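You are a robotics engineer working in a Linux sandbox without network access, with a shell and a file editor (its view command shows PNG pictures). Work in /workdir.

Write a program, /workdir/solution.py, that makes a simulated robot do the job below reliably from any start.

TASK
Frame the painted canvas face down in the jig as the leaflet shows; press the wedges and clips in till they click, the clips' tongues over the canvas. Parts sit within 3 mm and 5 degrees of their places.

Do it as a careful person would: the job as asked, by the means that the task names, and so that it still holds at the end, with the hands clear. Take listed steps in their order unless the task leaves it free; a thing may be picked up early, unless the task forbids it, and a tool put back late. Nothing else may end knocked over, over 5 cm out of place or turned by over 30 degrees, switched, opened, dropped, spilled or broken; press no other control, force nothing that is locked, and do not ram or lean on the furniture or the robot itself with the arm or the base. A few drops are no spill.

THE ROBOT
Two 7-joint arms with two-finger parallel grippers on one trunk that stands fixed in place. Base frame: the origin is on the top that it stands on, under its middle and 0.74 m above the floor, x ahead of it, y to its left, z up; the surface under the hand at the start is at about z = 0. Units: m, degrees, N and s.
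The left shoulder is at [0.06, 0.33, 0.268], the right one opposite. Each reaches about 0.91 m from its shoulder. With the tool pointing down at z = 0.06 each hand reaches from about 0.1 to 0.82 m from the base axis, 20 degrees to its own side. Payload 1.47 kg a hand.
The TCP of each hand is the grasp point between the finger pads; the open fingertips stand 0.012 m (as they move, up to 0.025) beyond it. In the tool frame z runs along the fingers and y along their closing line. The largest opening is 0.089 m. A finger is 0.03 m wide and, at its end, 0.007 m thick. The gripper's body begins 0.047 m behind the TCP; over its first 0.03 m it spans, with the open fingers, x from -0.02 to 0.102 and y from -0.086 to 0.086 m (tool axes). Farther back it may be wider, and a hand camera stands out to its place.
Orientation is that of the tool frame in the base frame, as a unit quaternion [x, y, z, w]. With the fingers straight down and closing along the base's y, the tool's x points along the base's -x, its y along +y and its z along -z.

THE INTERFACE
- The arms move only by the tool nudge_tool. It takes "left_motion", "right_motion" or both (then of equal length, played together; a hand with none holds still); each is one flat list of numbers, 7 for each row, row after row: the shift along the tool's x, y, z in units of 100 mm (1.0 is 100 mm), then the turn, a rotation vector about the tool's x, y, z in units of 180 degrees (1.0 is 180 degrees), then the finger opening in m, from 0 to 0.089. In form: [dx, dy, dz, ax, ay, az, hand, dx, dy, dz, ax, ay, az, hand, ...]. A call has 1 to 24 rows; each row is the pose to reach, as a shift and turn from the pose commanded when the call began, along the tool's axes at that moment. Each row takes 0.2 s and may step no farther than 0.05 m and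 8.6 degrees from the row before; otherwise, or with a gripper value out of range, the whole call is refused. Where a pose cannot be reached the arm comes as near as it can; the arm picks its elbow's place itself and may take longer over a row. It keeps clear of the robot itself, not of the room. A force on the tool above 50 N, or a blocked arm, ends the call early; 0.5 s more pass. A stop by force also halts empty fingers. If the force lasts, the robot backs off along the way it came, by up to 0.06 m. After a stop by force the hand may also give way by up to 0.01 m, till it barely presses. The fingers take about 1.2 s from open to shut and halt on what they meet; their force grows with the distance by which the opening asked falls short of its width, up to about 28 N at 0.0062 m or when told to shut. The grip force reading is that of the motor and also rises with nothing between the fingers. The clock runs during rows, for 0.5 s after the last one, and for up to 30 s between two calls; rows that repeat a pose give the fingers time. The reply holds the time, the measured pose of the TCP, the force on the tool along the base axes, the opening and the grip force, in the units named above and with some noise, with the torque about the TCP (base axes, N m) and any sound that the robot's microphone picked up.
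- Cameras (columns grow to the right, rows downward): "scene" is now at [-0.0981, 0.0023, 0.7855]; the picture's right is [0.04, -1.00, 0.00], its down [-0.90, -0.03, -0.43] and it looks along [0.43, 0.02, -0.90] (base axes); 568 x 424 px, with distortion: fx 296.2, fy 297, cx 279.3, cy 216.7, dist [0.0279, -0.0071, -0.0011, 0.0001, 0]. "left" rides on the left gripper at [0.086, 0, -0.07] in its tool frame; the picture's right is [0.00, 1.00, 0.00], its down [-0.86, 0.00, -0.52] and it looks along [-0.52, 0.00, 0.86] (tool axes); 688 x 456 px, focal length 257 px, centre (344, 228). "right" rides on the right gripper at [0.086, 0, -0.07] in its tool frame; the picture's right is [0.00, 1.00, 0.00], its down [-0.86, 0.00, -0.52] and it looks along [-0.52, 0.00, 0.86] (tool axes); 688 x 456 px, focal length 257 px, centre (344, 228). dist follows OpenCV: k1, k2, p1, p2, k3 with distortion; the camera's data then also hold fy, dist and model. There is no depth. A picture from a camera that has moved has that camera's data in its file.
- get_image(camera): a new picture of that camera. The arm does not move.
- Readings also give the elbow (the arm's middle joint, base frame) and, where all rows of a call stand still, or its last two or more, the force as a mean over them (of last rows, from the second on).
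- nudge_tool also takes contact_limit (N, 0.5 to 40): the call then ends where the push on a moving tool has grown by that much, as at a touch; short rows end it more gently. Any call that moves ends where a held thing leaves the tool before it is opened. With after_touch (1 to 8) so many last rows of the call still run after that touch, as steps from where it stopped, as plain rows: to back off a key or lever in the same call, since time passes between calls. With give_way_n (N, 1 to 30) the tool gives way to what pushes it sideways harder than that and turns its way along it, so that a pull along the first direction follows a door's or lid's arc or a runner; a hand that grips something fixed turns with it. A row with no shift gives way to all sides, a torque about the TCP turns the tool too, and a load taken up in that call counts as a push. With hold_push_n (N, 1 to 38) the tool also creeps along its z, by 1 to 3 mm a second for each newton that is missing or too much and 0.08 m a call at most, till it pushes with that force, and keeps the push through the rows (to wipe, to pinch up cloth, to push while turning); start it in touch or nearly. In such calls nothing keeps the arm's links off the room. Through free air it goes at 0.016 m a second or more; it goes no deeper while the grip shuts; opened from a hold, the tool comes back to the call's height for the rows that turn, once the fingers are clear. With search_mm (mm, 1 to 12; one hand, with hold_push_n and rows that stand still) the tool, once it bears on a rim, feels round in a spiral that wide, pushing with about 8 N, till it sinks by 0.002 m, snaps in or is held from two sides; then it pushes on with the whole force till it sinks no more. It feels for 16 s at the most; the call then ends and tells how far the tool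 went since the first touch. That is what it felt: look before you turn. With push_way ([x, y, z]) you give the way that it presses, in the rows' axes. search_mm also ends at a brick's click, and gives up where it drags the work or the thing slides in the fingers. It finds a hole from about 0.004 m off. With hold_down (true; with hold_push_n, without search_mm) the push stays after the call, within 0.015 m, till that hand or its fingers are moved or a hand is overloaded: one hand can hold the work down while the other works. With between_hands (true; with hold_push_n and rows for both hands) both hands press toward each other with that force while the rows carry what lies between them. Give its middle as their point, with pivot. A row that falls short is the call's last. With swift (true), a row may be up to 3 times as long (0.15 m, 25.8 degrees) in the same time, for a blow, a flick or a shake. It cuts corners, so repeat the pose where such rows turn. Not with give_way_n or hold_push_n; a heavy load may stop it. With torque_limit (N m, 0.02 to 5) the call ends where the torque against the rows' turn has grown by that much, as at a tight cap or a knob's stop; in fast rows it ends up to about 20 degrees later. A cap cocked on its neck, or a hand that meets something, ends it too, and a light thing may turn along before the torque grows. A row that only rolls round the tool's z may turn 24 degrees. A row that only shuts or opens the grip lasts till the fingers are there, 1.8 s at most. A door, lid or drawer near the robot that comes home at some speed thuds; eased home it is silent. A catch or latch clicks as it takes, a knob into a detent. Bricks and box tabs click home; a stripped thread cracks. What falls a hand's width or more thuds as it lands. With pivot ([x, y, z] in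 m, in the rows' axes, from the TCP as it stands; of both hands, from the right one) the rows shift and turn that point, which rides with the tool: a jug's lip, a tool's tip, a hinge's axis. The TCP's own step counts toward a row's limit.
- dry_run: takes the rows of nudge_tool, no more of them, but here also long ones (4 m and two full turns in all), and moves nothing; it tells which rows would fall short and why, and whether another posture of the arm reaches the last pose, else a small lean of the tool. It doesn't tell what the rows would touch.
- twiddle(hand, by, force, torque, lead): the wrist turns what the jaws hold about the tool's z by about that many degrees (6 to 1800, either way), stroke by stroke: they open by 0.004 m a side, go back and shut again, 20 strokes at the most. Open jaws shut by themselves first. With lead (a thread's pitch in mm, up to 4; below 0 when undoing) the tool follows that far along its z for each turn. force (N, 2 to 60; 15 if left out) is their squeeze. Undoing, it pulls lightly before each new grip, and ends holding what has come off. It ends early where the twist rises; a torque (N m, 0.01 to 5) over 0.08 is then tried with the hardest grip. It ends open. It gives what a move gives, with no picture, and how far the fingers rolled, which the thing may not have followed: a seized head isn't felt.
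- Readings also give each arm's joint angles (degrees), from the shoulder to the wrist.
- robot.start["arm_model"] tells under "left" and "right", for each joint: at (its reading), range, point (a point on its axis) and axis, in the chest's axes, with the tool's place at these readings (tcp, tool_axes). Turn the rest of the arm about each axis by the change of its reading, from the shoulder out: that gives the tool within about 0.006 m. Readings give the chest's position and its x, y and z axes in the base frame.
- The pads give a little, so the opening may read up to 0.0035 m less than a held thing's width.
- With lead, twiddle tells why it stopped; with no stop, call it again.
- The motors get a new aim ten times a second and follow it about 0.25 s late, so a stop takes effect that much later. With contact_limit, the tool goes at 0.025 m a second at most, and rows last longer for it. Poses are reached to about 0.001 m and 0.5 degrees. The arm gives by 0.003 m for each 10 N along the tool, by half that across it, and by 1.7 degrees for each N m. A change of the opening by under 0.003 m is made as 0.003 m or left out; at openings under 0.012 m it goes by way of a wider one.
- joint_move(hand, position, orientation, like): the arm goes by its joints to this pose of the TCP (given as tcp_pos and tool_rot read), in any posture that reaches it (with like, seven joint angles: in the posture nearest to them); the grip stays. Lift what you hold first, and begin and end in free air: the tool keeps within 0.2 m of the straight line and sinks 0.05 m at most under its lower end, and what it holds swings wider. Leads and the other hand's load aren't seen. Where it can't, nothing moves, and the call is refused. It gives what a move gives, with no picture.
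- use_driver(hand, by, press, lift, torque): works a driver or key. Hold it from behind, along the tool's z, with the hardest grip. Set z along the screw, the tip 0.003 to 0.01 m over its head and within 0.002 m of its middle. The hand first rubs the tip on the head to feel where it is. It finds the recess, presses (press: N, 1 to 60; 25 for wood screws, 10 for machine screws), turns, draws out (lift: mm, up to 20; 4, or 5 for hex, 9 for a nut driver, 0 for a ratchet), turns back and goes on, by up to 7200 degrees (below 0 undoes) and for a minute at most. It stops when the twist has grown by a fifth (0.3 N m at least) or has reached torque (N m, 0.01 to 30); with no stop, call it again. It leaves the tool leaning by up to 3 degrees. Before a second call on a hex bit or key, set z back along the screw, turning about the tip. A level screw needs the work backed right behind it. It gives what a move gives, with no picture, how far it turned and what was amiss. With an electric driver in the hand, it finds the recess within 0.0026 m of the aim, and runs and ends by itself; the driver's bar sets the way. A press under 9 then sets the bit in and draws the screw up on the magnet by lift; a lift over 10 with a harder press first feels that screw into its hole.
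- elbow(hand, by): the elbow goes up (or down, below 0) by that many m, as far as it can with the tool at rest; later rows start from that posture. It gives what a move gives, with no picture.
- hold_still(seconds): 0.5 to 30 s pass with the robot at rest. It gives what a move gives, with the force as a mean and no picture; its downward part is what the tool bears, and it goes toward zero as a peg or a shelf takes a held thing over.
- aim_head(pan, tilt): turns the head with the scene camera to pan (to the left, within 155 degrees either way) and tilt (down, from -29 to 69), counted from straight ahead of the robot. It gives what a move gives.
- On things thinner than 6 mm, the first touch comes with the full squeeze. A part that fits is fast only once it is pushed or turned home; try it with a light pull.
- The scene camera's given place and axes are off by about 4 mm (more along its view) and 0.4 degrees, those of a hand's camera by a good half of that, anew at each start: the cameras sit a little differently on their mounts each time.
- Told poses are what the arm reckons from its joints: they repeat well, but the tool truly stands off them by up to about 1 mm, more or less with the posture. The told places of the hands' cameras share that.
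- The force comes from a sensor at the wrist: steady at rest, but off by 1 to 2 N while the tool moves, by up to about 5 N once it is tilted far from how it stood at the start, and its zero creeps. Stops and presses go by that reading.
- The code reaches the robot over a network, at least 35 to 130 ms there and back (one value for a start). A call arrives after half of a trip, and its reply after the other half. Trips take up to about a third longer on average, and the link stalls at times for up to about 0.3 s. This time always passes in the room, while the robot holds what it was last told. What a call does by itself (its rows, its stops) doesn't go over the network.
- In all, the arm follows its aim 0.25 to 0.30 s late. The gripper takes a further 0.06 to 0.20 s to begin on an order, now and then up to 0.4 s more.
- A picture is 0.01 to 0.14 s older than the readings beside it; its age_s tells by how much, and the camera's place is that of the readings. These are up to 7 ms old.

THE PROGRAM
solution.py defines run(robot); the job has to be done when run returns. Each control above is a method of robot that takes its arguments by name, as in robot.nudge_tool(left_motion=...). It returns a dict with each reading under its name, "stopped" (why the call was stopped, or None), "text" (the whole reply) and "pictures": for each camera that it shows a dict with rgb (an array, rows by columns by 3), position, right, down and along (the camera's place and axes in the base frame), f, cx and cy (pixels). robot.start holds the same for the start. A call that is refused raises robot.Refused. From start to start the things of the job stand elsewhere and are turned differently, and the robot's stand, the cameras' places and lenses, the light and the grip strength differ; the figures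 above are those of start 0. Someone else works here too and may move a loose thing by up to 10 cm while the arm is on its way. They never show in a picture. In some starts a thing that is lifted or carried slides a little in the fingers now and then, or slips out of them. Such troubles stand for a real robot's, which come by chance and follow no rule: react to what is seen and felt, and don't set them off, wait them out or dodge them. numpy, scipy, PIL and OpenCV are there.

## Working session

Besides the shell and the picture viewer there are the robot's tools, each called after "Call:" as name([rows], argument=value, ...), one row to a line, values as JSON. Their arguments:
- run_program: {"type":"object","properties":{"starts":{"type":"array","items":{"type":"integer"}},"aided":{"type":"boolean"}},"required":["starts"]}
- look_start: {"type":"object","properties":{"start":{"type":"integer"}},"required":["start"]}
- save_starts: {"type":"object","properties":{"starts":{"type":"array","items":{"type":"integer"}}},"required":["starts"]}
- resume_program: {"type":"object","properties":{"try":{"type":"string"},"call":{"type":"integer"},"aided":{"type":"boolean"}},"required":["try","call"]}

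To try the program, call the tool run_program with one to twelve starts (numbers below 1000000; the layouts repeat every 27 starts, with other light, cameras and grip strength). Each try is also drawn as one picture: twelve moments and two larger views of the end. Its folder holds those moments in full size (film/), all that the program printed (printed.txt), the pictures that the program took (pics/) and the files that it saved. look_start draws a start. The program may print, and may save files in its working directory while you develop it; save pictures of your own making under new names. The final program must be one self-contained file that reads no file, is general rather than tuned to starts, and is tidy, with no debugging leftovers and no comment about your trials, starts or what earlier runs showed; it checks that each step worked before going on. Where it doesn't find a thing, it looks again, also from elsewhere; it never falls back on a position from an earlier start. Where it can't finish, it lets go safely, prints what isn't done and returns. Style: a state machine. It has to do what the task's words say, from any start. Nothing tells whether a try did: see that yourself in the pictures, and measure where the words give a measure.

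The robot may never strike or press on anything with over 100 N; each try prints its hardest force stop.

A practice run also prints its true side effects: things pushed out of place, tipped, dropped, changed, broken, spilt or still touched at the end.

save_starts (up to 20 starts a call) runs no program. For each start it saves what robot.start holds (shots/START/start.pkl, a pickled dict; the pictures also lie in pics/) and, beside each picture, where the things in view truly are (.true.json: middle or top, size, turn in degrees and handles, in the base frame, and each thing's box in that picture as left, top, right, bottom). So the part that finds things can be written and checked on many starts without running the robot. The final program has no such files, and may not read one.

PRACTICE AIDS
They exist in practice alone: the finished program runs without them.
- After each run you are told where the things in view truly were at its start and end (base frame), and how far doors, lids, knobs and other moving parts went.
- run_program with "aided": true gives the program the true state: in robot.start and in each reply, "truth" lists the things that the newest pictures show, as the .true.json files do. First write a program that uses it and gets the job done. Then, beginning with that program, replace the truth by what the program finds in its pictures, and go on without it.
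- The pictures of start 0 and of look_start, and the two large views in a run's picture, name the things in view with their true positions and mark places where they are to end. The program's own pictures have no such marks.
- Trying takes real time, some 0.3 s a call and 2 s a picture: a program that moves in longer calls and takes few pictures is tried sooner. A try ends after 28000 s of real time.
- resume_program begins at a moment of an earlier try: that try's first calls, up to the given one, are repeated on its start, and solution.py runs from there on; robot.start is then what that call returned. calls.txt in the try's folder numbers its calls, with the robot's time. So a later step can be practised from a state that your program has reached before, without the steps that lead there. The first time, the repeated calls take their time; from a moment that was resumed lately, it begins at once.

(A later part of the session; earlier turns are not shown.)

View /workdir/pics/m1.png

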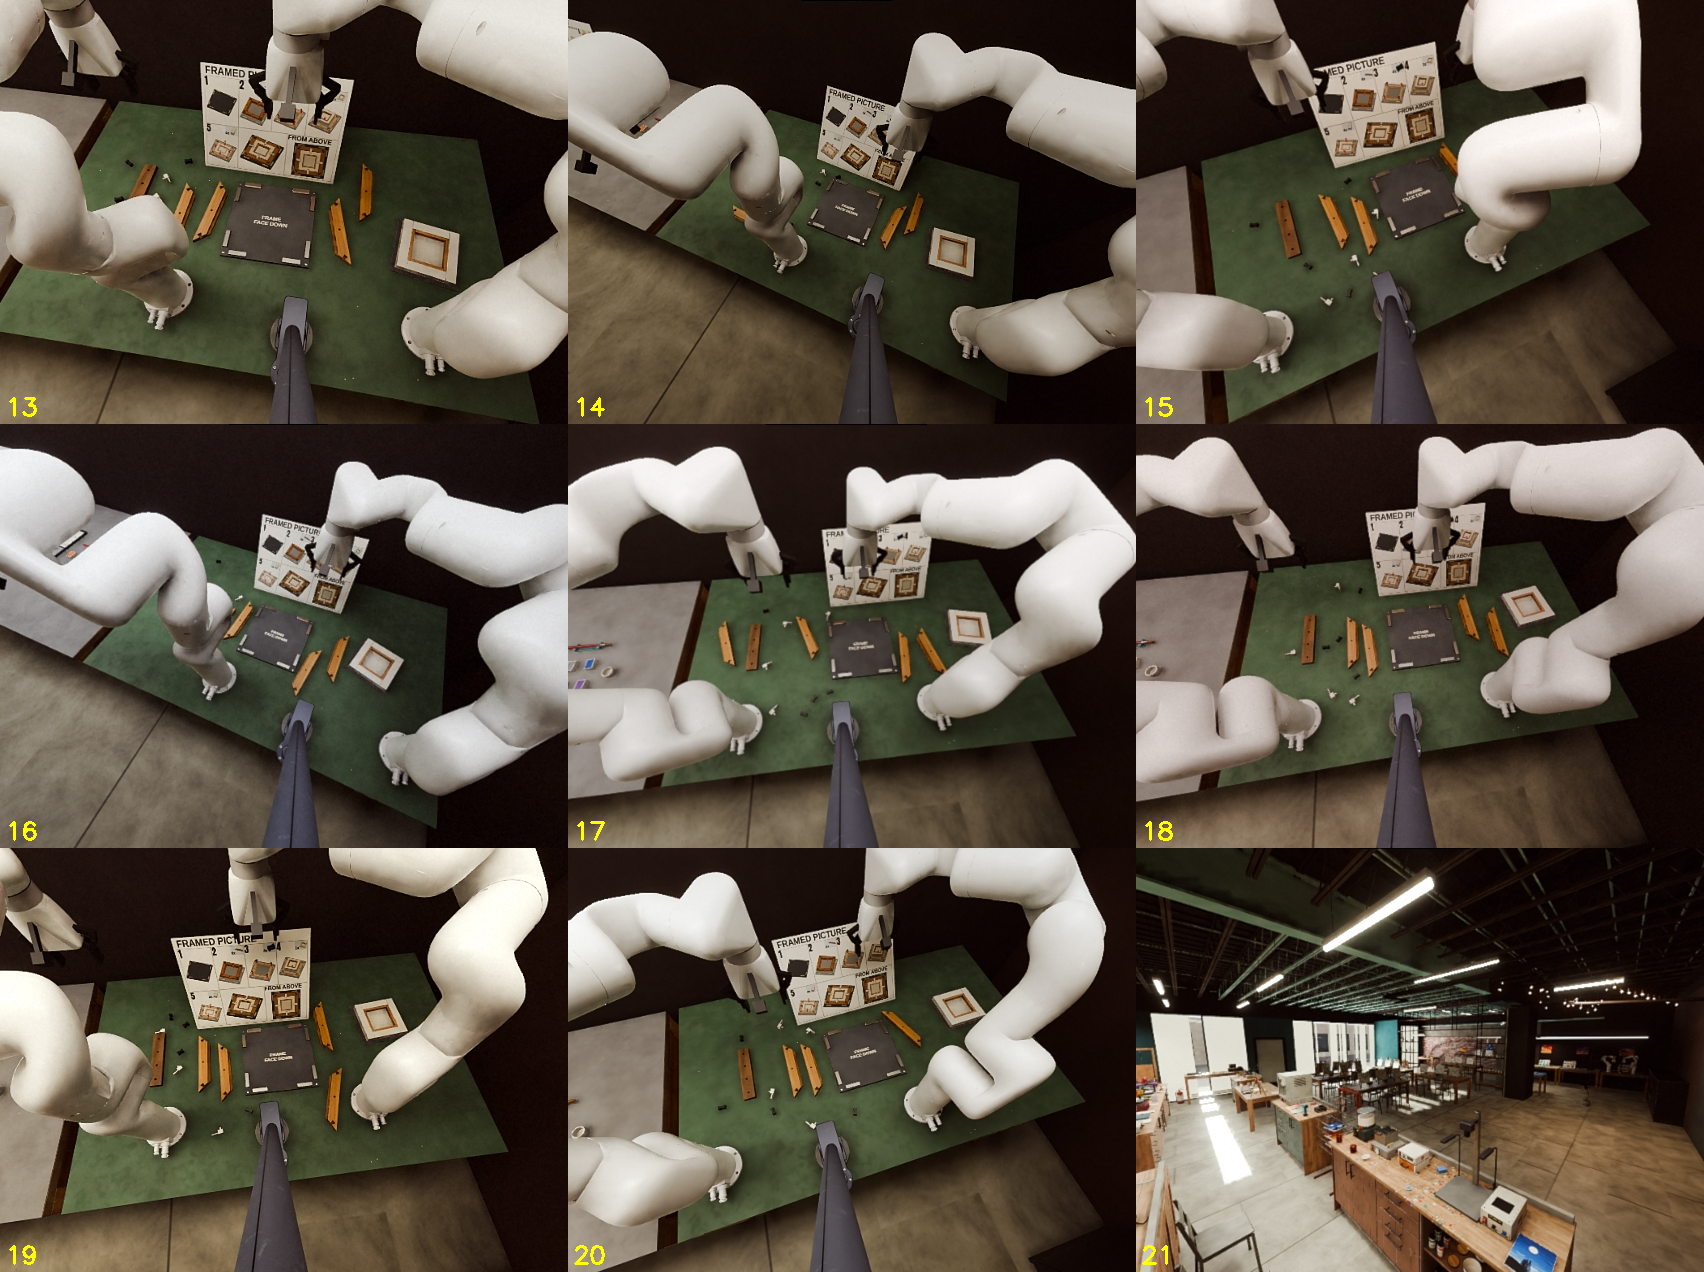

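View /workdir/pics/m2.png

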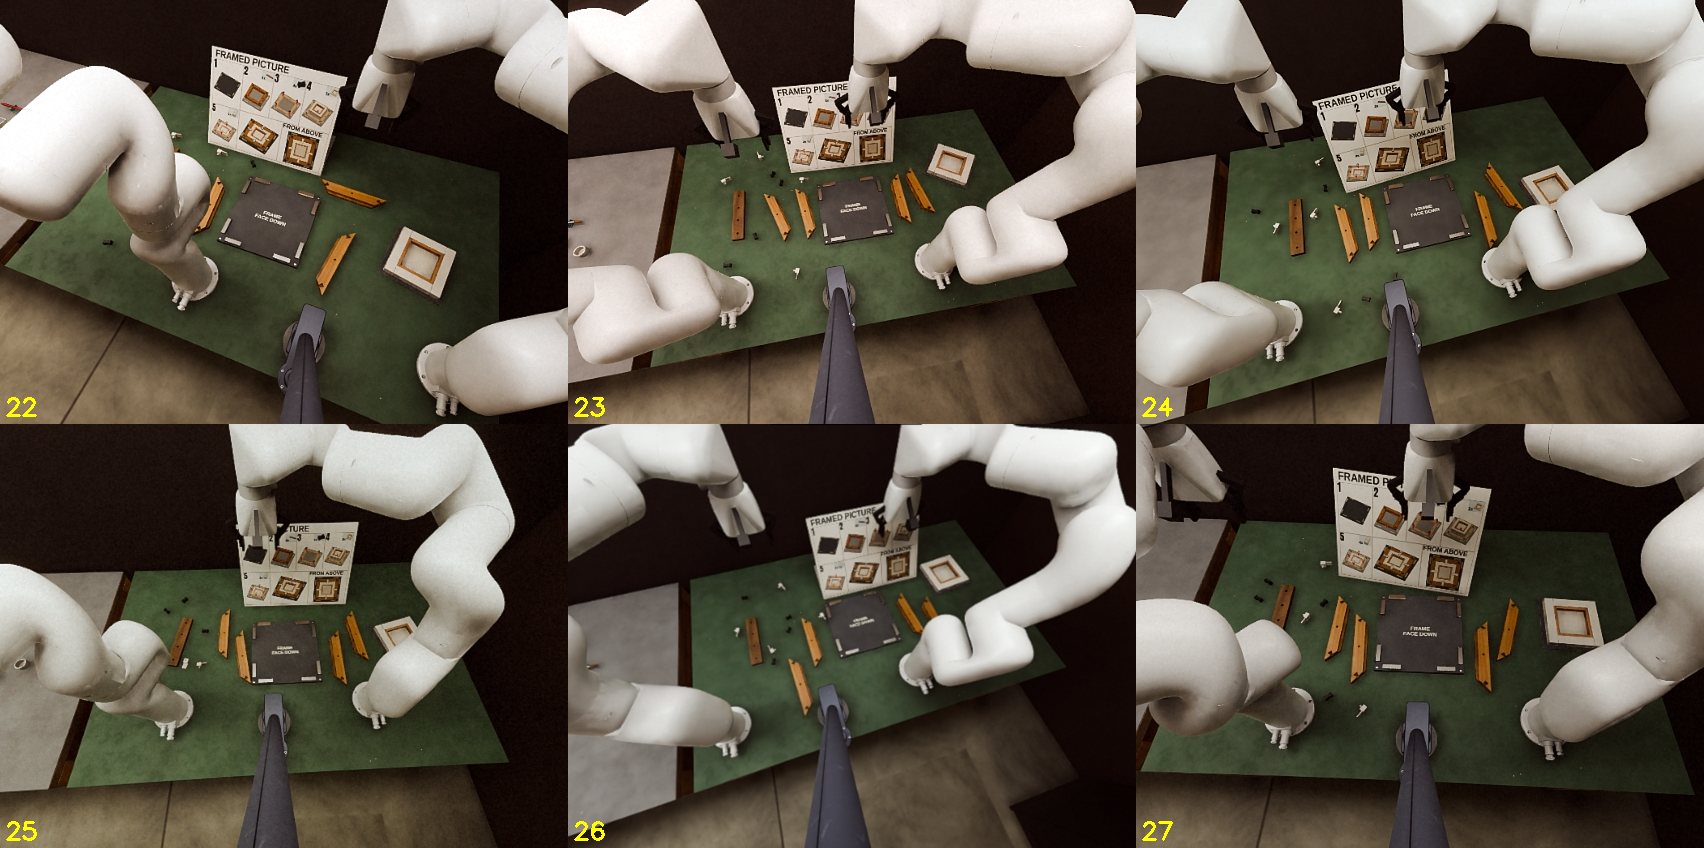

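```bash
cd /workdir && python3 -c "
import cv2, numpy as np, pickle
for i in range(21,27):
    s=pickle.load(open(f'shots/{i}/start.pkl','rb'))
    print(i,s['left_tcp_pos'],s['left_joint angles'],s['right_tcp_pos'],s['right_joint angles'],s.get('head pan, tilt'),s['pictures']['scene']['f'],s['pictures']['left']['f'], s['pictures']['scene']['position'])
s=pickle.load(open(f'shots/21/start.pkl','rb'));print(s['text'])
for i in range(27):
    s=pickle.load(open(f'shots/{i}/start.pkl','rb'))
    print(i,[(k,p['rgb'].shape,p['f'],p['cx'],p['cy'],p.get('dist')) for k,p in s['pictures'].items() if k!='scene'], s['arm_model']['left']['point'][0],s['arm_model']['right']['point'][0], s['chest position'])
s=pickle.load(open(f'shots/0/start.pkl','rb'))
print(s['arm_model'])
"
```

```text
21 [0.4021, 0.2291, 0.3092] [82.1, -41.3, -47.6, 125.1, -29.3, 85.9, -135.2] [0.3884, -0.0494, 0.3136] [36.1, -9.3, 4.0, 112.9, 0.7, 76.4, -140.1] None 216.0 257.1 [-11.0915  -0.0301   1.3928]
22 [0.0683, 0.7303, 0.3181] [-85.9, -15.3, -2.5, 118.0, -0.7, 77.3, 91.8] [0.4625, 0.007, 0.3053] [30.9, 9.2, 10.0, 93.2, -1.6, 77.8, -138.9] [20.6, 60.4] 293.7 257.1 [-0.0975  0.0235  0.79  ]
23 [0.3537, 0.1677, 0.3314] [61.8, -31.5, -24.6, 125.9, -12.6, 83.3, -138.1] [0.4365, -0.1537, 0.2892] [83.2, -20.4, -50.4, 119.2, -16.1, 74.7, -141.0] [-9.5, 63.9] 234.4 257.1 [-0.0983 -0.0104  0.786 ]
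24 [0.4314, 0.1675, 0.2987] [39.6, -14.8, -14.2, 120.2, -3.7, 74.1, -153.2] [0.4335, -0.1628, 0.2933] [86.0, -24.2, -52.2, 119.6, -19.5, 76.5, -138.8] [-14.1, 63.2] 261.5 257.1 [-0.0985 -0.0155  0.7868]
25 [0.2424, 0.6866, 0.3018] [-66.7, -15.2, 3.3, 120.5, 0.9, 74.8, 116.2] [0.4624, 0.0207, 0.3124] [33.4, 11.0, 8.7, 89.7, -1.7, 79.5, -137.7] [-3.2, 63.3] 228.0 257.1 [-0.0967 -0.0036  0.7868]
26 [0.4834, 0.0861, 0.3161] [21.7, 1.7, 8.3, 100.5, -0.2, 77.8, -149.9] [0.4808, -0.3648, 0.2561] [75.9, -33.7, -67.0, 121.2, -31.8, 75.9, -158.5] [-17.2, 65.4] 221.2 257.1 [-0.102  -0.0179  0.7845]
t: 0.0
left_tcp_pos: [0.4021, 0.2291, 0.3092]
left_tool_rot: [0.0, 1.0, -0.001, 0.001]
left_ft_force: [0.0, 0.0, 0.0]
left_ft_torque: [0.0, 0.0, 0.0]
left_grip_width: 0.0888
left_gripper_force: 0.1
left_joint angles: [82.1, -41.3, -47.6, 125.1, -29.3, 85.9, -135.2]
left_elbow: [0.0759, 0.5, 0.5121]
right_tcp_pos: [0.3884, -0.0494, 0.3136]
right_tool_rot: [0.0, 1.0, 0.0, 0.0]
right_ft_force: [0.0, 0.0, 0.0]
right_ft_torque: [0.0, 0.0, 0.0]
right_grip_width: 0.0888
right_gripper_force: 0.0
right_joint angles: [36.1, -9.3, 4.0, 112.9, 0.7, 76.4, -140.1]
right_elbow: [0.061, -0.324, 0.5661]
chest position: [0.0002, 0.0, 0.2681]
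chest axes: [[1.0, 0.0, 0.0], [0.0, 1.0, 0.0], [0.0, 0.0, 1.0]]
0 [('right', (456, 688, 3), 257.1, 344.0, 228.0, None), ('left', (456, 688, 3), 257.1, 344.0, 228.0, None)] [0.06, 0.33, 0.0] [0.06, -0.33, 0.0] [-0.0, 0.0, 0.2679]
1 [('right', (456, 688, 3), 257.1, 344.0, 228.0, None), ('left', (456, 688, 3), 257.1, 344.0, 228.0, None)] [0.06, 0.33, 0.0] [0.06, -0.33, 0.0] [-0.0, 0.0, 0.268]
2 [('right', (456, 688, 3), 257.1, 344.0, 228.0, None), ('left', (456, 688, 3), 257.1, 344.0, 228.0, None)] [0.06, 0.33, 0.0] [0.06, -0.33, 0.0] [-0.0, -0.0001, 0.268]
3 [('right', (456, 688, 3), 257.1, 344.0, 228.0, None), ('left', (456, 688, 3), 257.1, 344.0, 228.0, None)] [0.06, 0.33, 0.0] [0.06, -0.33, 0.0] [0.0001, -0.0001, 0.2679]
4 [('right', (456, 688, 3), 257.1, 344.0, 228.0, None), ('left', (456, 688, 3), 257.1, 344.0, 228.0, None)] [0.06, 0.33, 0.0] [0.06, -0.33, 0.0] [0.0001, 0.0001, 0.2679]
5 [('right', (456, 688, 3), 257.1, 344.0, 228.0, None), ('left', (456, 688, 3), 257.1, 344.0, 228.0, None)] [0.06, 0.33, 0.0] [0.06, -0.33, 0.0] [0.0, 0.0001, 0.2681]
6 [('right', (456, 688, 3), 257.1, 344.0, 228.0, None), ('left', (456, 688, 3), 257.1, 344.0, 228.0, None)] [0.06, 0.33, 0.0] [0.06, -0.33, 0.0] [-0.0001, -0.0001, 0.2678]
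7 [('right', (456, 688, 3), 257.1, 344.0, 228.0, None), ('left', (456, 688, 3), 257.1, 344.0, 228.0, None)] [0.06, 0.33, 0.0] [0.06, -0.33, 0.0] [0.0001, -0.0001, 0.2679]
8 [('right', (456, 688, 3), 257.1, 344.0, 228.0, None), ('left', (456, 688, 3), 257.1, 344.0, 228.0, None)] [0.06, 0.33, 0.0] [0.06, -0.33, 0.0] [-0.0002, -0.0001, 0.2678]
9 [('right', (456, 688, 3), 257.1, 344.0, 228.0, None), ('left', (456, 688, 3), 257.1, 344.0, 228.0, None)] [0.06, 0.33, 0.0] [0.06, -0.33, 0.0] [-0.0, -0.0001, 0.2679]
10 [('right', (456, 688, 3), 257.1, 344.0, 228.0, None), ('left', (456, 688, 3), 257.1, 344.0, 228.0, None)] [0.06, 0.33, 0.0] [0.06, -0.33, 0.0] [-0.0001, 0.0, 0.268]
11 [('right', (456, 688, 3), 257.1, 344.0, 228.0, None), ('left', (456, 688, 3), 257.1, 344.0, 228.0, None)] [0.06, 0.33, 0.0] [0.06, -0.33, 0.0] [0.0001, 0.0001, 0.2679]
12 [('right', (456, 688, 3), 257.1, 344.0, 228.0, None), ('left', (456, 688, 3), 257.1, 344.0, 228.0, None)] [0.06, 0.33, 0.0] [0.06, -0.33, 0.0] [-0.0, 0.0002, 0.268]
13 [('right', (456, 688, 3), 257.1, 344.0, 228.0, None), ('left', (456, 688, 3), 257.1, 344.0, 228.0, None)] [0.06, 0.33, 0.0] [0.06, -0.33, 0.0] [0.0001, 0.0001, 0.2681]
14 [('right', (456, 688, 3), 257.1, 344.0, 228.0, None), ('left', (456, 688, 3), 257.1, 344.0, 228.0, None)] [0.06, 0.33, 0.0] [0.06, -0.33, 0.0] [0.0001, 0.0, 0.2682]
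15 [('right', (456, 688, 3), 257.1, 344.0, 228.0, None), ('left', (456, 688, 3), 257.1, 344.0, 228.0, None)] [0.06, 0.33, 0.0] [0.06, -0.33, 0.0] [-0.0, 0.0001, 0.2679]
16 [('right', (456, 688, 3), 257.1, 344.0, 228.0, None), ('left', (456, 688, 3), 257.1, 344.0, 228.0, None)] [0.06, 0.33, 0.0] [0.06, -0.33, 0.0] [-0.0, 0.0001, 0.2679]
17 [('right', (456, 688, 3), 257.1, 344.0, 228.0, None), ('left', (456, 688, 3), 257.1, 344.0, 228.0, None)] [0.06, 0.33, 0.0] [0.06, -0.33, 0.0] [0.0, 0.0, 0.2679]
18 [('right', (456, 688, 3), 257.1, 344.0, 228.0, None), ('left', (456, 688, 3), 257.1, 344.0, 228.0, None)] [0.06, 0.33, 0.0] [0.06, -0.33, 0.0] [-0.0001, -0.0, 0.2679]
19 [('right', (456, 688, 3), 257.1, 344.0, 228.0, None), ('left', (456, 688, 3), 257.1, 344.0, 228.0, None)] [0.06, 0.33, 0.0] [0.06, -0.33, 0.0] [-0.0001, -0.0, 0.2679]
20 [('right', (456, 688, 3), 257.1, 344.0, 228.0, None), ('left', (456, 688, 3), 257.1, 344.0, 228.0, None)] [0.06, 0.33, 0.0] [0.06, -0.33, 0.0] [-0.0001, -0.0, 0.2677]
21 [('right', (456, 688, 3), 257.1, 344.0, 228.0, None), ('left', (456, 688, 3), 257.1, 344.0, 228.0, None)] [0.06, 0.33, 0.0] [0.06, -0.33, 0.0] [0.0002, 0.0, 0.2681]
22 [('right', (456, 688, 3), 257.1, 344.0, 228.0, None), ('left', (456, 688, 3), 257.1, 344.0, 228.0, None)] [0.06, 0.33, 0.0] [0.06, -0.33, 0.0] [0.0001, -0.0001, 0.2682]
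23 [('right', (456, 688, 3), 257.1, 344.0, 228.0, None), ('left', (456, 688, 3), 257.1, 344.0, 228.0, None)] [0.06, 0.33, 0.0] [0.06, -0.33, 0.0] [0.0001, 0.0001, 0.2679]
24 [('right', (456, 688, 3), 257.1, 344.0, 228.0, None), ('left', (456, 688, 3), 257.1, 344.0, 228.0, None)] [0.06, 0.33, 0.0] [0.06, -0.33, 0.0] [0.0, -0.0, 0.268]
25 [('right', (456, 688, 3), 257.1, 344.0, 228.0, None), ('left', (456, 688, 3), 257.1, 344.0, 228.0, None)] [0.06, 0.33, 0.0] [0.06, -0.33, 0.0] [-0.0003, 0.0001, 0.2681]
26 [('right', (456, 688, 3), 257.1, 344.0, 228.0, None), ('left', (456, 688, 3), 257.1, 344.0, 228.0, None)] [0.06, 0.33, 0.0] [0.06, -0.33, 0.0] [0.0002, -0.0001, 0.268]
{'left': {'at': [-45.22, -31.09, 22.12, 123.92, 11.2, 85.38, 152.95], 'range': [[-175.0, 175.0], [-116.0, 118.0], [-175.0, 175.0], [-3.0, 181.0], [-175.0, 175.0], [-95.0, 178.0], [-175.0, 175.0]], 'point': [[0.06, 0.33, 0.0], [0.06, 0.33, 0.0], [-0.0466, 0.2226, 0.251], [-0.0032, 0.2383, 0.2761], [0.3134, 0.3823, 0.3241], [0.3134, 0.3823, 0.3241], [0.3811, 0.4168, 0.2271]], 'axis': [[0.0, 0.0, -1.0], [-0.7098, 0.7044, 0.0], [0.3637, 0.3665, -0.8564], [-0.4305, 0.8814, 0.1944], [-0.8885, -0.4517, 0.081], [-0.4532, 0.8914, 0.0009], [0.0008, -0.0006, 1.0]], 'slides': [False, False, False, False, False, False, False], 'tcp': [0.381, 0.4169, 0.0773], 'tool_axes': [[-1.0, 0.0019, 0.0008], [0.0019, 1.0, 0.0006], [-0.0008, 0.0006, -1.0]]}, 'right': {'at': [26.07, 7.79, 13.96, 96.67, -1.96, 75.85, -139.65], 'range': [[-175.0, 175.0], [-116.0, 118.0], [-175.0, 175.0], [-3.0, 181.0], [-175.0, 175.0], [-95.0, 178.0], [-175.0, 175.0]], 'point': [[0.06, -0.33, 0.0], [0.06, -0.33, 0.0], [0.0957, -0.3126, 0.2903], [0.1354, -0.279, 0.2834], [0.4046, -0.0536, 0.2744], [0.4046, -0.0536, 0.2744], [0.4624, -0.0045, 0.1773]],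 'axis': [[0.0, 0.0, 1.0], [-0.4394, 0.8983, 0.0], [0.1217, 0.0595, 0.9908], [-0.6411, 0.7668, 0.0327], [0.7385, 0.6279, -0.2457], [-0.6479, 0.7618, -0.0005], [-0.0006, -0.0012, -1.0]], 'slides': [False, False, False, False, False, False, False], 'tcp': [0.4623, -0.0047, 0.0275], 'tool_axes': [[-1.0, -0.0006, 0.0006], [-0.0006, 1.0, -0.0012], [-0.0006, -0.0012, -1.0]]}}
```

```bash
mkdir -p /workdir/dev && cd /workdir && cat > dev/base0.py <<'EOF'
import numpy as np, cv2, pickle, math
from scipy.spatial.transform import Rotation as Rot

def down(yaw=0.0, pitch=0.0, roll=0.0):
    "tool straight down; yaw about base z; pitch>0 tips the fingers away from the camera side (forward)"
    R0 = np.diag([-1.0, 1.0, -1.0])
    return Rot.from_euler('z', yaw, degrees=True).as_matrix() @ Rot.from_euler('y', -pitch, degrees=True).as_matrix() @ Rot.from_euler('x', roll, degrees=True).as_matrix() @ R0

class Hand:
    def __init__(s, robot, name):
        s.robot, s.name = robot, name
        s.last = robot.start
        s.sync(); s.open = s.last[name + '_grip_width']
        s.open = min(0.089, s.open)
    def sync(s):
        s.p = np.array(s.last[s.name + '_tcp_pos'], float)
        s.R = Rot.from_quat(s.last[s.name + '_tool_rot']).as_matrix()
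    def go(s, p=None, R=None, opening=None, step=0.045, hold=0, verbose=True, **kw):
        p = s.p if p is None else np.array(p, float); R = s.R if R is None else R
        o = s.open if opening is None else opening
        while True:
            d = s.R.T @ (p - s.p); rv = Rot.from_matrix(s.R.T @ R).as_rotvec()
            n = max(1, int(np.ceil(max(np.linalg.norm(d) / step, np.degrees(np.linalg.norm(rv)) / 8.3))))
            m = min(n, 24 - hold)
            rows = []
            for i in list(range(1, m + 1)) + [m] * hold:
                rows += list(d * i / n * 10) + list(rv * i / n / np.pi) + [o]
            s.last = s.robot.nudge_tool(**{s.name + '_motion': [float(x) for x in rows]}, **kw)
            s.p = s.p + s.R @ d * m / n; s.R = s.R @ Rot.from_rotvec(rv * m / n).as_matrix(); s.open = o
            if verbose: s.report()
            if s.last['stopped']:
                s.sync(); return s.last
            if m == n: return s.last
    def report(s):
        r = s.last; n = s.name
        print(n, 't', r['t'], 'cmd', np.round(s.p, 4), 'pos', r[n + '_tcp_pos'], 'F', r[n + '_ft_force'], 'w', r[n + '_grip_width'], r[n + '_gripper_force'], 'q', r[n + '_joint angles'], 'stop', r['stopped'], r.get('sound'), list(r['pictures']))
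    def look(s):
        return s.robot.get_image(camera=s.name)
EOF
cat dev/base0.py > solution.py; cat >> solution.py <<'EOF'

def run(robot):
    L, Rr = Hand(robot, 'left'), Hand(robot, 'right')
    r = Rr.go([0.40, -0.10, 0.25], down(0, 28)); print(r['text']); print(r.keys())
    r = Rr.look(); print(r['text'])
    for y, x, z in [(-0.20, 0.545, 0.20), (-0.10, 0.545, 0.20), (0.0, 0.545, 0.20), (0.02, 0.49, 0.10), (-0.10, 0.49, 0.10), (-0.21, 0.49, 0.10)]:
        Rr.go([x, y, z], down(0, 28), contact_limit=5); Rr.look()
    Rr.go([0.40, -0.10, 0.15], down(0, 0))
    Rr.go([0.30, -0.10, 0.12], down(0, -31)); Rr.look()
    Rr.go([0.30, -0.29, 0.08], down(0, -31)); Rr.look()
    Rr.go([0.33, -0.29, 0.05], down(0, 0)); Rr.look()
    Rr.go([0.33, -0.29, 0.05], down(90, 0)); Rr.look()
    Rr.go([0.25, -0.49, 0.07], down(0, 0)); Rr.look()
    L.go([0.347, 0.252, 0.05], down(0, 0)); L.look()
    L.go([0.347, 0.252, 0.05], down(-90, 0)); L.look()
    L.go([0.378, 0.133, 0.05], down(-90, 0)); L.look()
    L.go([0.378, 0.133, 0.05], down(0, 0)); L.look()
EOF
```

```text
(no output)
```

Call:
run_program(starts=[1], aided=true)

```text
start 1: the program ran to its end; ended at 61 s after 33 calls; force stops 0; side effects: none; picture: runs/004_start1/film.png
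truly, at the start (base frame, m): frame molding middle [0.212, 0.088, 0.009], turned 0.0 degrees; frame molding middle [0.409, 0.188, 0.009], turned 179.0 degrees; frame molding middle [0.276, -0.286, 0.009], turned 3.0 degrees; frame molding middle [0.346, -0.353, 0.009], turned 0.0 degrees; painted canvas middle [0.24, -0.494, 0.013], turned -83.0 degrees; corner wedge middle [0.192, 0.263, 0.008], turned 98.0 degrees; canvas clip middle [0.336, 0.426, 0.008], turned 147.0 degrees; corner wedge middle [0.378, 0.133, 0.008], turned -77.0 degrees; canvas clip middle [0.347, 0.252, 0.008], turned 7.0 degrees; corner wedge middle [0.385, 0.06, 0.008], turned -54.0 degrees; canvas clip middle [0.562, 0.207, 0.008], turned 125.0 degrees; corner wedge middle [0.514, 0.249, 0.008], turned 14.0 degrees; canvas clip middle [0.268, 0.259, 0.008], turned 9.0 degrees; clip block middle [0.35, 0.32, 0.007], turned -90.0 degrees; framing leaflet middle [0.618, -0.095, 0.133], turned -90.0 degrees
truly, at the end (base frame, m): frame molding middle [0.212, 0.088, 0.009], turned 0.0 degrees; frame molding middle [0.409, 0.188, 0.009], turned 179.0 degrees; frame molding middle [0.276, -0.286, 0.009], turned 3.0 degrees; frame molding middle [0.346, -0.353, 0.009], turned 0.0 degrees; painted canvas middle [0.24, -0.494, 0.013], turned -83.0 degrees; corner wedge middle [0.192, 0.263, 0.008], turned 98.0 degrees; canvas clip middle [0.336, 0.426, 0.008], turned 147.0 degrees; corner wedge middle [0.378, 0.133, 0.008], turned -77.0 degrees; canvas clip middle [0.347, 0.252, 0.008], turned 7.0 degrees; corner wedge middle [0.385, 0.06, 0.008], turned -54.0 degrees; canvas clip middle [0.562, 0.207, 0.008], turned 125.0 degrees; corner wedge middle [0.514, 0.249, 0.008], turned 14.0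 degrees; canvas clip middle [0.268, 0.259, 0.008], turned 9.0 degrees; felt pad middle [0.24, -0.494, 0.002], turned -83.0 degrees; clip block middle [0.35, 0.32, 0.007], turned -90.0 degrees; framing leaflet middle [0.618, -0.095, 0.133], turned -90.0 degrees
one []
right t 14.3 cmd [ 0.545 -0.1    0.2  ] pos [0.5449, -0.0997, 0.2003] F [0.0, -0.1, -0.5] w 0.0888 0.0 q [38.8, 1.2, -11.1, 129.5, -28.2, 27.0, -129.5] stop None None []
right t 19.1 cmd [0.545 0.    0.2  ] pos [0.5444, 0.0006, 0.2] F [0.0, -0.2, -0.4] w 0.0888 0.2 q [43.8, 11.0, -6.0, 116.3, -29.2, 33.6, -120.0] stop None None []
right t 24.6 cmd [0.49 0.02 0.1 ] pos [0.4901, 0.02, 0.1005] F [0.1, -0.2, -0.5] w 0.0888 0.0 q [49.7, 17.2, -8.1, 124.5, -44.4, 23.3, -98.7] stop None None []
right t 30.2 cmd [ 0.49 -0.1   0.1 ] pos [0.4901, -0.1002, 0.0996] F [0.2, 0.1, -0.4] w 0.0888 0.0 q [41.4, 6.6, -14.3, 140.3, -53.6, 13.6, -102.0] stop None None []
right t 35.5 cmd [ 0.49 -0.21  0.1 ] pos [0.4898, -0.2097, 0.0997] F [-0.2, 0.2, -0.5] w 0.0888 0.1 q [31.6, 0.2, -21.8, 149.5, -59.7, 5.2, -111.7] stop None None []
right t 37.9 cmd [ 0.4  -0.1   0.15] pos [0.4014, -0.1004, 0.15] F [0.1, -0.1, -0.5] w 0.0888 0.1 q [47.6, -5.2, -13.5, 136.3, -1.9, 48.7, -144.6] stop None None []
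right t 40.1 cmd [ 0.3  -0.1   0.12] pos [0.2998, -0.1003, 0.1196] F [0.0, 0.0, -0.4] w 0.0888 0.0 q [46.8, 3.7, -14.0, 131.9, 18.0, 72.3, -157.2] stop None None []
right t 42.7 cmd [ 0.3  -0.29  0.08] pos [0.3011, -0.2892, 0.0801] F [-0.1, -0.1, -0.4] w 0.0888 0.0 q [32.0, -2.4, -25.5, 146.2, 2.8, 66.7, -175.0] stop None None []
right t 44.4 cmd [ 0.33 -0.29  0.05] pos [0.3311, -0.2897, 0.05] F [0.1, 0.1, -0.2] w 0.0888 0.1 q [27.1, -16.6, -21.9, 167.7, -12.9, 28.6, -162.6] stop None None []
right t 47.7 cmd [ 0.33 -0.29  0.05] pos [0.3302, -0.2891, 0.0489] F [-0.1, 0.0, -0.2] w 0.0888 0.0 q [85.3, -113.5, -83.2, 160.3, -91.7, 114.4, -175.3] stop None None []
right t 50.1 cmd [ 0.25 -0.49  0.07] pos [0.2316, -0.3643, 0.0613] F [-0.2, 0.2, -0.3] w 0.0888 0.1 q [36.3, -100.3, -76.2, 179.5, -76.2, 100.5, -151.7] stop None None []
left t 52.2 cmd [0.347 0.252 0.05 ] pos [0.3462, 0.2523, 0.0501] F [-0.3, 0.4, 0.0] w 0.0888 0.1 q [70.3, -20.3, -62.3, 162.1, -34.8, 32.4, -140.2] stop None None []
left t 55.0 cmd [0.347 0.252 0.05 ] pos [0.3465, 0.2517, 0.05] F [-0.1, 0.7, 0.1] w 0.0888 0.1 q [94.9, -99.4, -83.3, 155.9, -87.4, 101.1, -175.6] stop None None []
left t 57.2 cmd [0.378 0.133 0.05 ] pos [0.4226, 0.156, 0.0499] F [0.0, 0.1, -0.3] w 0.0888 0.1 q [122.7, -93.1, -84.3, 135.6, -88.1, 96.1, -167.7] stop None None []
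left t 61.0 cmd [0.378 0.133 0.05 ] pos [0.4238, 0.1556, 0.0501] F [-0.2, 0.1, 0.0] w 0.0888 0.0 q [122.8, -91.8, -84.7, 135.3, -87.5, 95.0, -77.9] stop None None []
```

```bash
cd /workdir/runs/004_start1 && ls . pics film; head -c 2500 printed.txt; cat calls.txt | head -20
```

```text
.:
calls.txt
film
film.png
pics
printed.txt
solution.py

film:
00_0s.png
01_10s.png
02_19s.png
03_25s.png
04_30s.png
05_35s.png
06_35s.png
07_43s.png
08_48s.png
09_55s.png
10_61s.png
11_61s.png

pics:
000_left.json
000_left.png
000_right.json
000_right.png
000_scene.json
000_scene.png
002_right.json
002_right.png
005_right.json
005_right.png
007_right.json
007_right.png
010_right.json
010_right.png
013_right.json
013_right.png
016_right.json
016_right.png
019_right.json
019_right.png
022_right.json
022_right.png
025_right.json
025_right.png
027_right.json
027_right.png
029_right.json
029_right.png
032_right.json
032_right.png
034_left.json
034_left.png
037_left.json
037_left.png
039_left.json
039_left.png
042_left.json
042_left.png
right t 1.4 cmd [ 0.4  -0.1   0.25] pos [0.4001, -0.0999, 0.2502] F [0.5, 0.0, -0.7] w 0.0888 0.0 q [41.3, -26.5, -0.2, 146.4, -27.6, 41.8, -121.2] stop None None []
t: 1.4
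left_tcp_pos: [0.4389, 0.2605, 0.2986]
left_tool_rot: [0.001, 1.0, 0.0, 0.002]
left_ft_force: [0.1, 0.0, 0.0]
left_ft_torque: [0.0, 0.01, 0.0]
left_grip_width: 0.0888
left_gripper_force: 0.1
left_joint angles: [71.4, -30.8, -48.8, 122.8, -23.1, 79.4, -148.7]
left_elbow: [0.0591, 0.456, 0.5381]
right_tcp_pos: [0.4001, -0.0999, 0.2502]
right_tool_rot: [0.0, 0.971, 0.0, 0.24]
right_ft_force: [0.5, 0.0, -0.7]
right_ft_torque: [0.01, 0.0, -0.01]
right_grip_width: 0.0888
right_gripper_force: 0.0
right_joint angles: [41.3, -26.5, -0.2, 146.4, -27.6, 41.8, -121.2]
right_elbow: [-0.0031, -0.3849, 0.5539]
right joints allow a turn about the tool's z of: [360.0, -60.0]
chest position: [-0.0, 0.0, 0.268]
chest axes: [[1.0, 0.0, 0.0], [0.0, 1.0, 0.0], [0.0, 0.0, 1.0]]
head pan, tilt: [-9.4, 63.8]
dict_keys(['stopped', 'text', 't', 'left_tcp_pos', 'left_tool_rot', 'left_ft_force', 'left_ft_torque', 'left_grip_width', 'left_gripper_force', 'left_joint angles', 'left_elbow', 'right_tcp_pos', 'right_tool_rot', 'right_ft_force', 'right_ft_torque', 'right_grip_width', 'right_gripper_force', 'right_joint angles', 'right_elbow', "right joints allow a turn about the tool's z of", 'chest position', 'chest axes', 'head pan, tilt', 'truth', 'pictures'])
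taken
right t 9.6 cmd [ 0.545 -0.2    0.2  ] pos [0.5452, -0.2006, 0.2005] F [0.1, -0.2, -0.1] w 0.0888 0.0 q [34.3, -6.2, -18.6, 138.6, -24.9, 21.9, -143.5] stop None None []
right t 14.3 cmd [ 0.545 -0.1    0.2  ] pos [0.5449, -0.0997, 0.2003] F [0.0, -0.1, -0.5] w 0.0888 0.0 q [38.8, 1.2, -11.1, 129.5, -28.2, 27.0, -129.5] stop None None []
right t 19.1 cmd [0.545 0.    0.2  ] pos [0.5444, 0.0006, 0.2] F [0.0, -0.2, -0.4] w 0.0888 0.2 q [43.8, 11.0, -6.0, 116.3, -29.2, 33.6, -120.0] stop None None []
right t 24.6 cmd [0.49 0.02 0.1 ] pos [0.4901, 0.02, 0.1005] F [0.1, -0.2, -0.5] w 0.0888 0.0 q [49.7, 17.2, -8.1, 124.5, -44.4, 23.3, -98.7] stop None None []
right t 30.2 cmd [ 0.49 -0.1   0.1 ] pos [0.4901, -0.1002, 0.0996] F [0.2, 0.1, -0.4] w 0.0888 0.0 q [41.4, 6.6, -14.3, 140.3, -53.6, 13.6, -102.0] stop None None []
right t 35.5 cmd [ 0.49 -0.21  0.1 ] pos [0.4898, -0.2097, 0.0997] F [-0.2, 0.2, -0.5] w 0.0888 0.1 q [31.6, 0.2, -21.8, 149.5, -59.7, 5.2, -111.7] stop None None []
right t 37.9 cmd [ 0.4  -0.1   0.15] pos [0.4014, -0.1004, 0.15] F [0.1, -0.11 1.4 s nudge_tool
2 1.5 s get_image
3 9.6 s nudge_tool
4 9.7 s get_image
5 14.3 s nudge_tool
6 14.5 s get_image
7 19.1 s nudge_tool
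8 19.3 s get_image
9 24.6 s nudge_tool
10 24.7 s get_image
11 30.2 s nudge_tool
12 30.4 s get_image
13 35.5 s nudge_tool
14 35.6 s get_image
15 37.9 s nudge_tool
16 40.1 s nudge_tool
17 40.3 s get_image
18 42.7 s nudge_tool
19 42.9 s get_image
20 44.4 s nudge_tool
```

View /workdir/runs/004_start1/film.png

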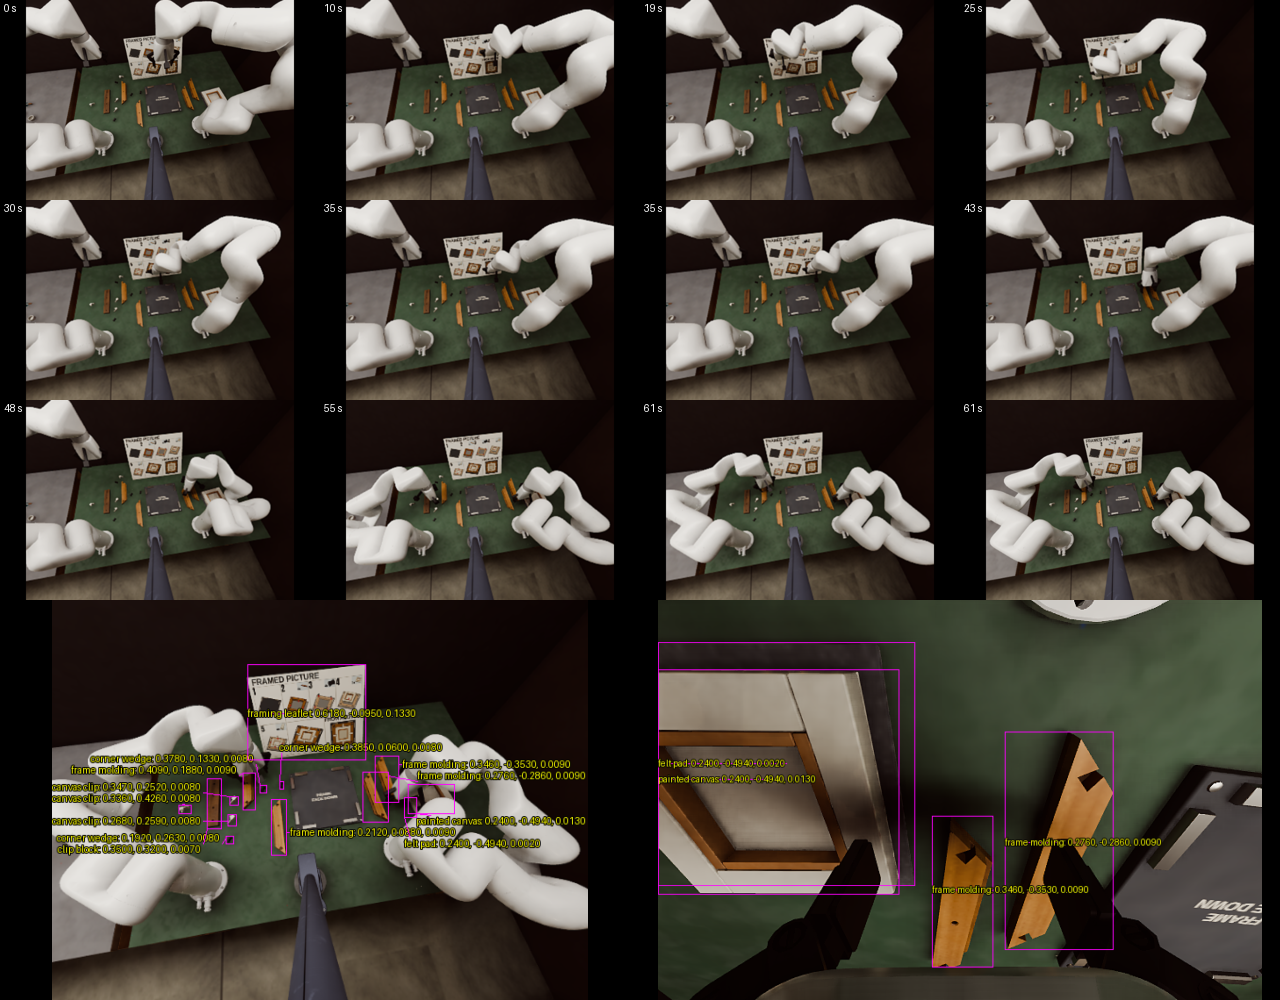

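```bash
cd /workdir && python3 -c "
import cv2,numpy as np
d='runs/004_start1/pics/'
def f(n):
    im=cv2.imread(d+n+'.png')[::-1,::-1]
    return cv2.resize(im[150:456,130:560],None,fx=2,fy=2,interpolation=cv2.INTER_CUBIC)
cv2.imwrite('pics/m1.png',np.vstack([np.hstack([f('010_right'),f('005_right')]),np.hstack([f('013_right'),f('019_right')])]))
"
```

```text
(no output)
```

View /workdir/pics/m1.png

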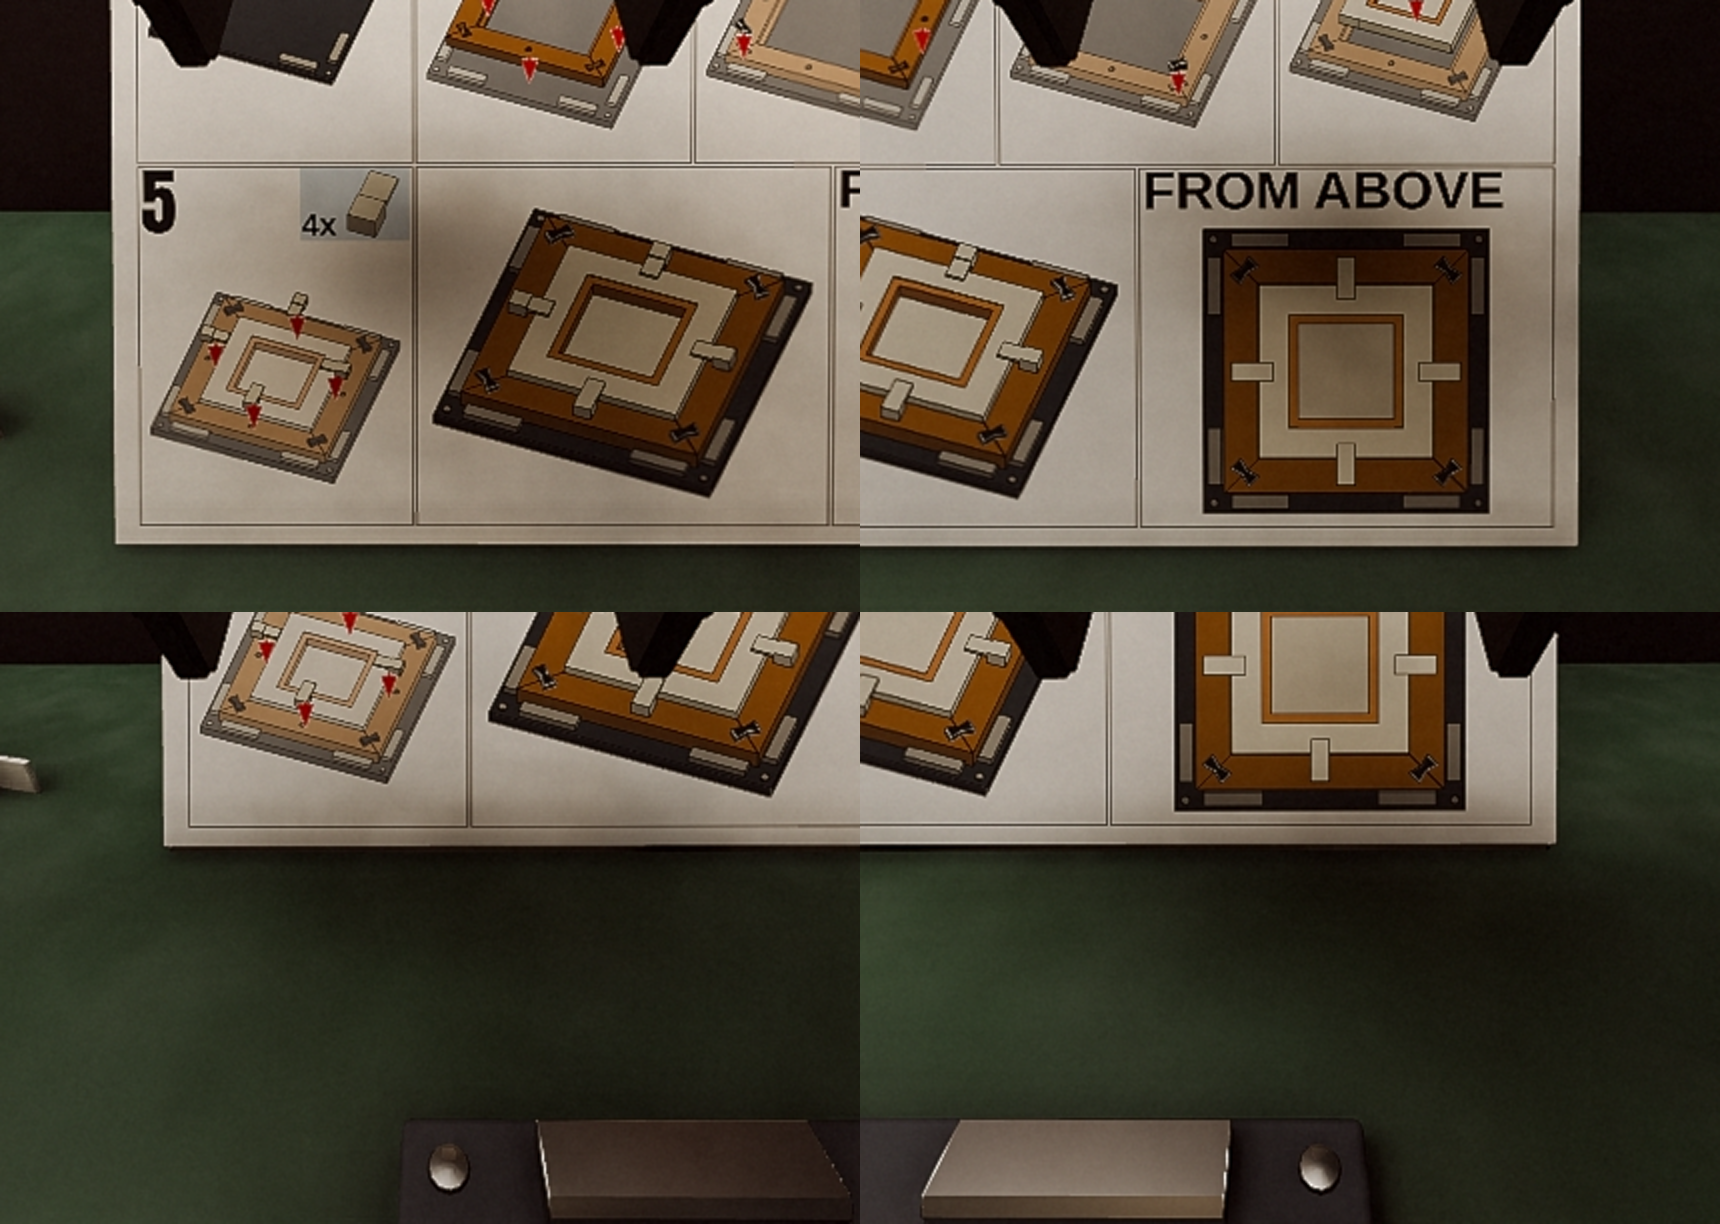

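```bash
cd /workdir && python3 -c "
import cv2,numpy as np
d='runs/004_start1/pics/'
def f(n):
    im=cv2.imread(d+n+'.png')
    im=(255*(im/255.)**0.7).astype(np.uint8)
    return cv2.resize(im,None,fx=1.3,fy=1.3,interpolation=cv2.INTER_CUBIC)
cv2.imwrite('pics/m1.png',np.vstack([np.hstack([f('022_right'),f('025_right')]),np.hstack([f('027_right'),f('029_right')])]))
cv2.imwrite('pics/m2.png',np.vstack([np.hstack([f('034_left'),f('037_left')]),np.hstack([f('039_left'),f('042_left')])]))
"
```

```text
(no output)
```

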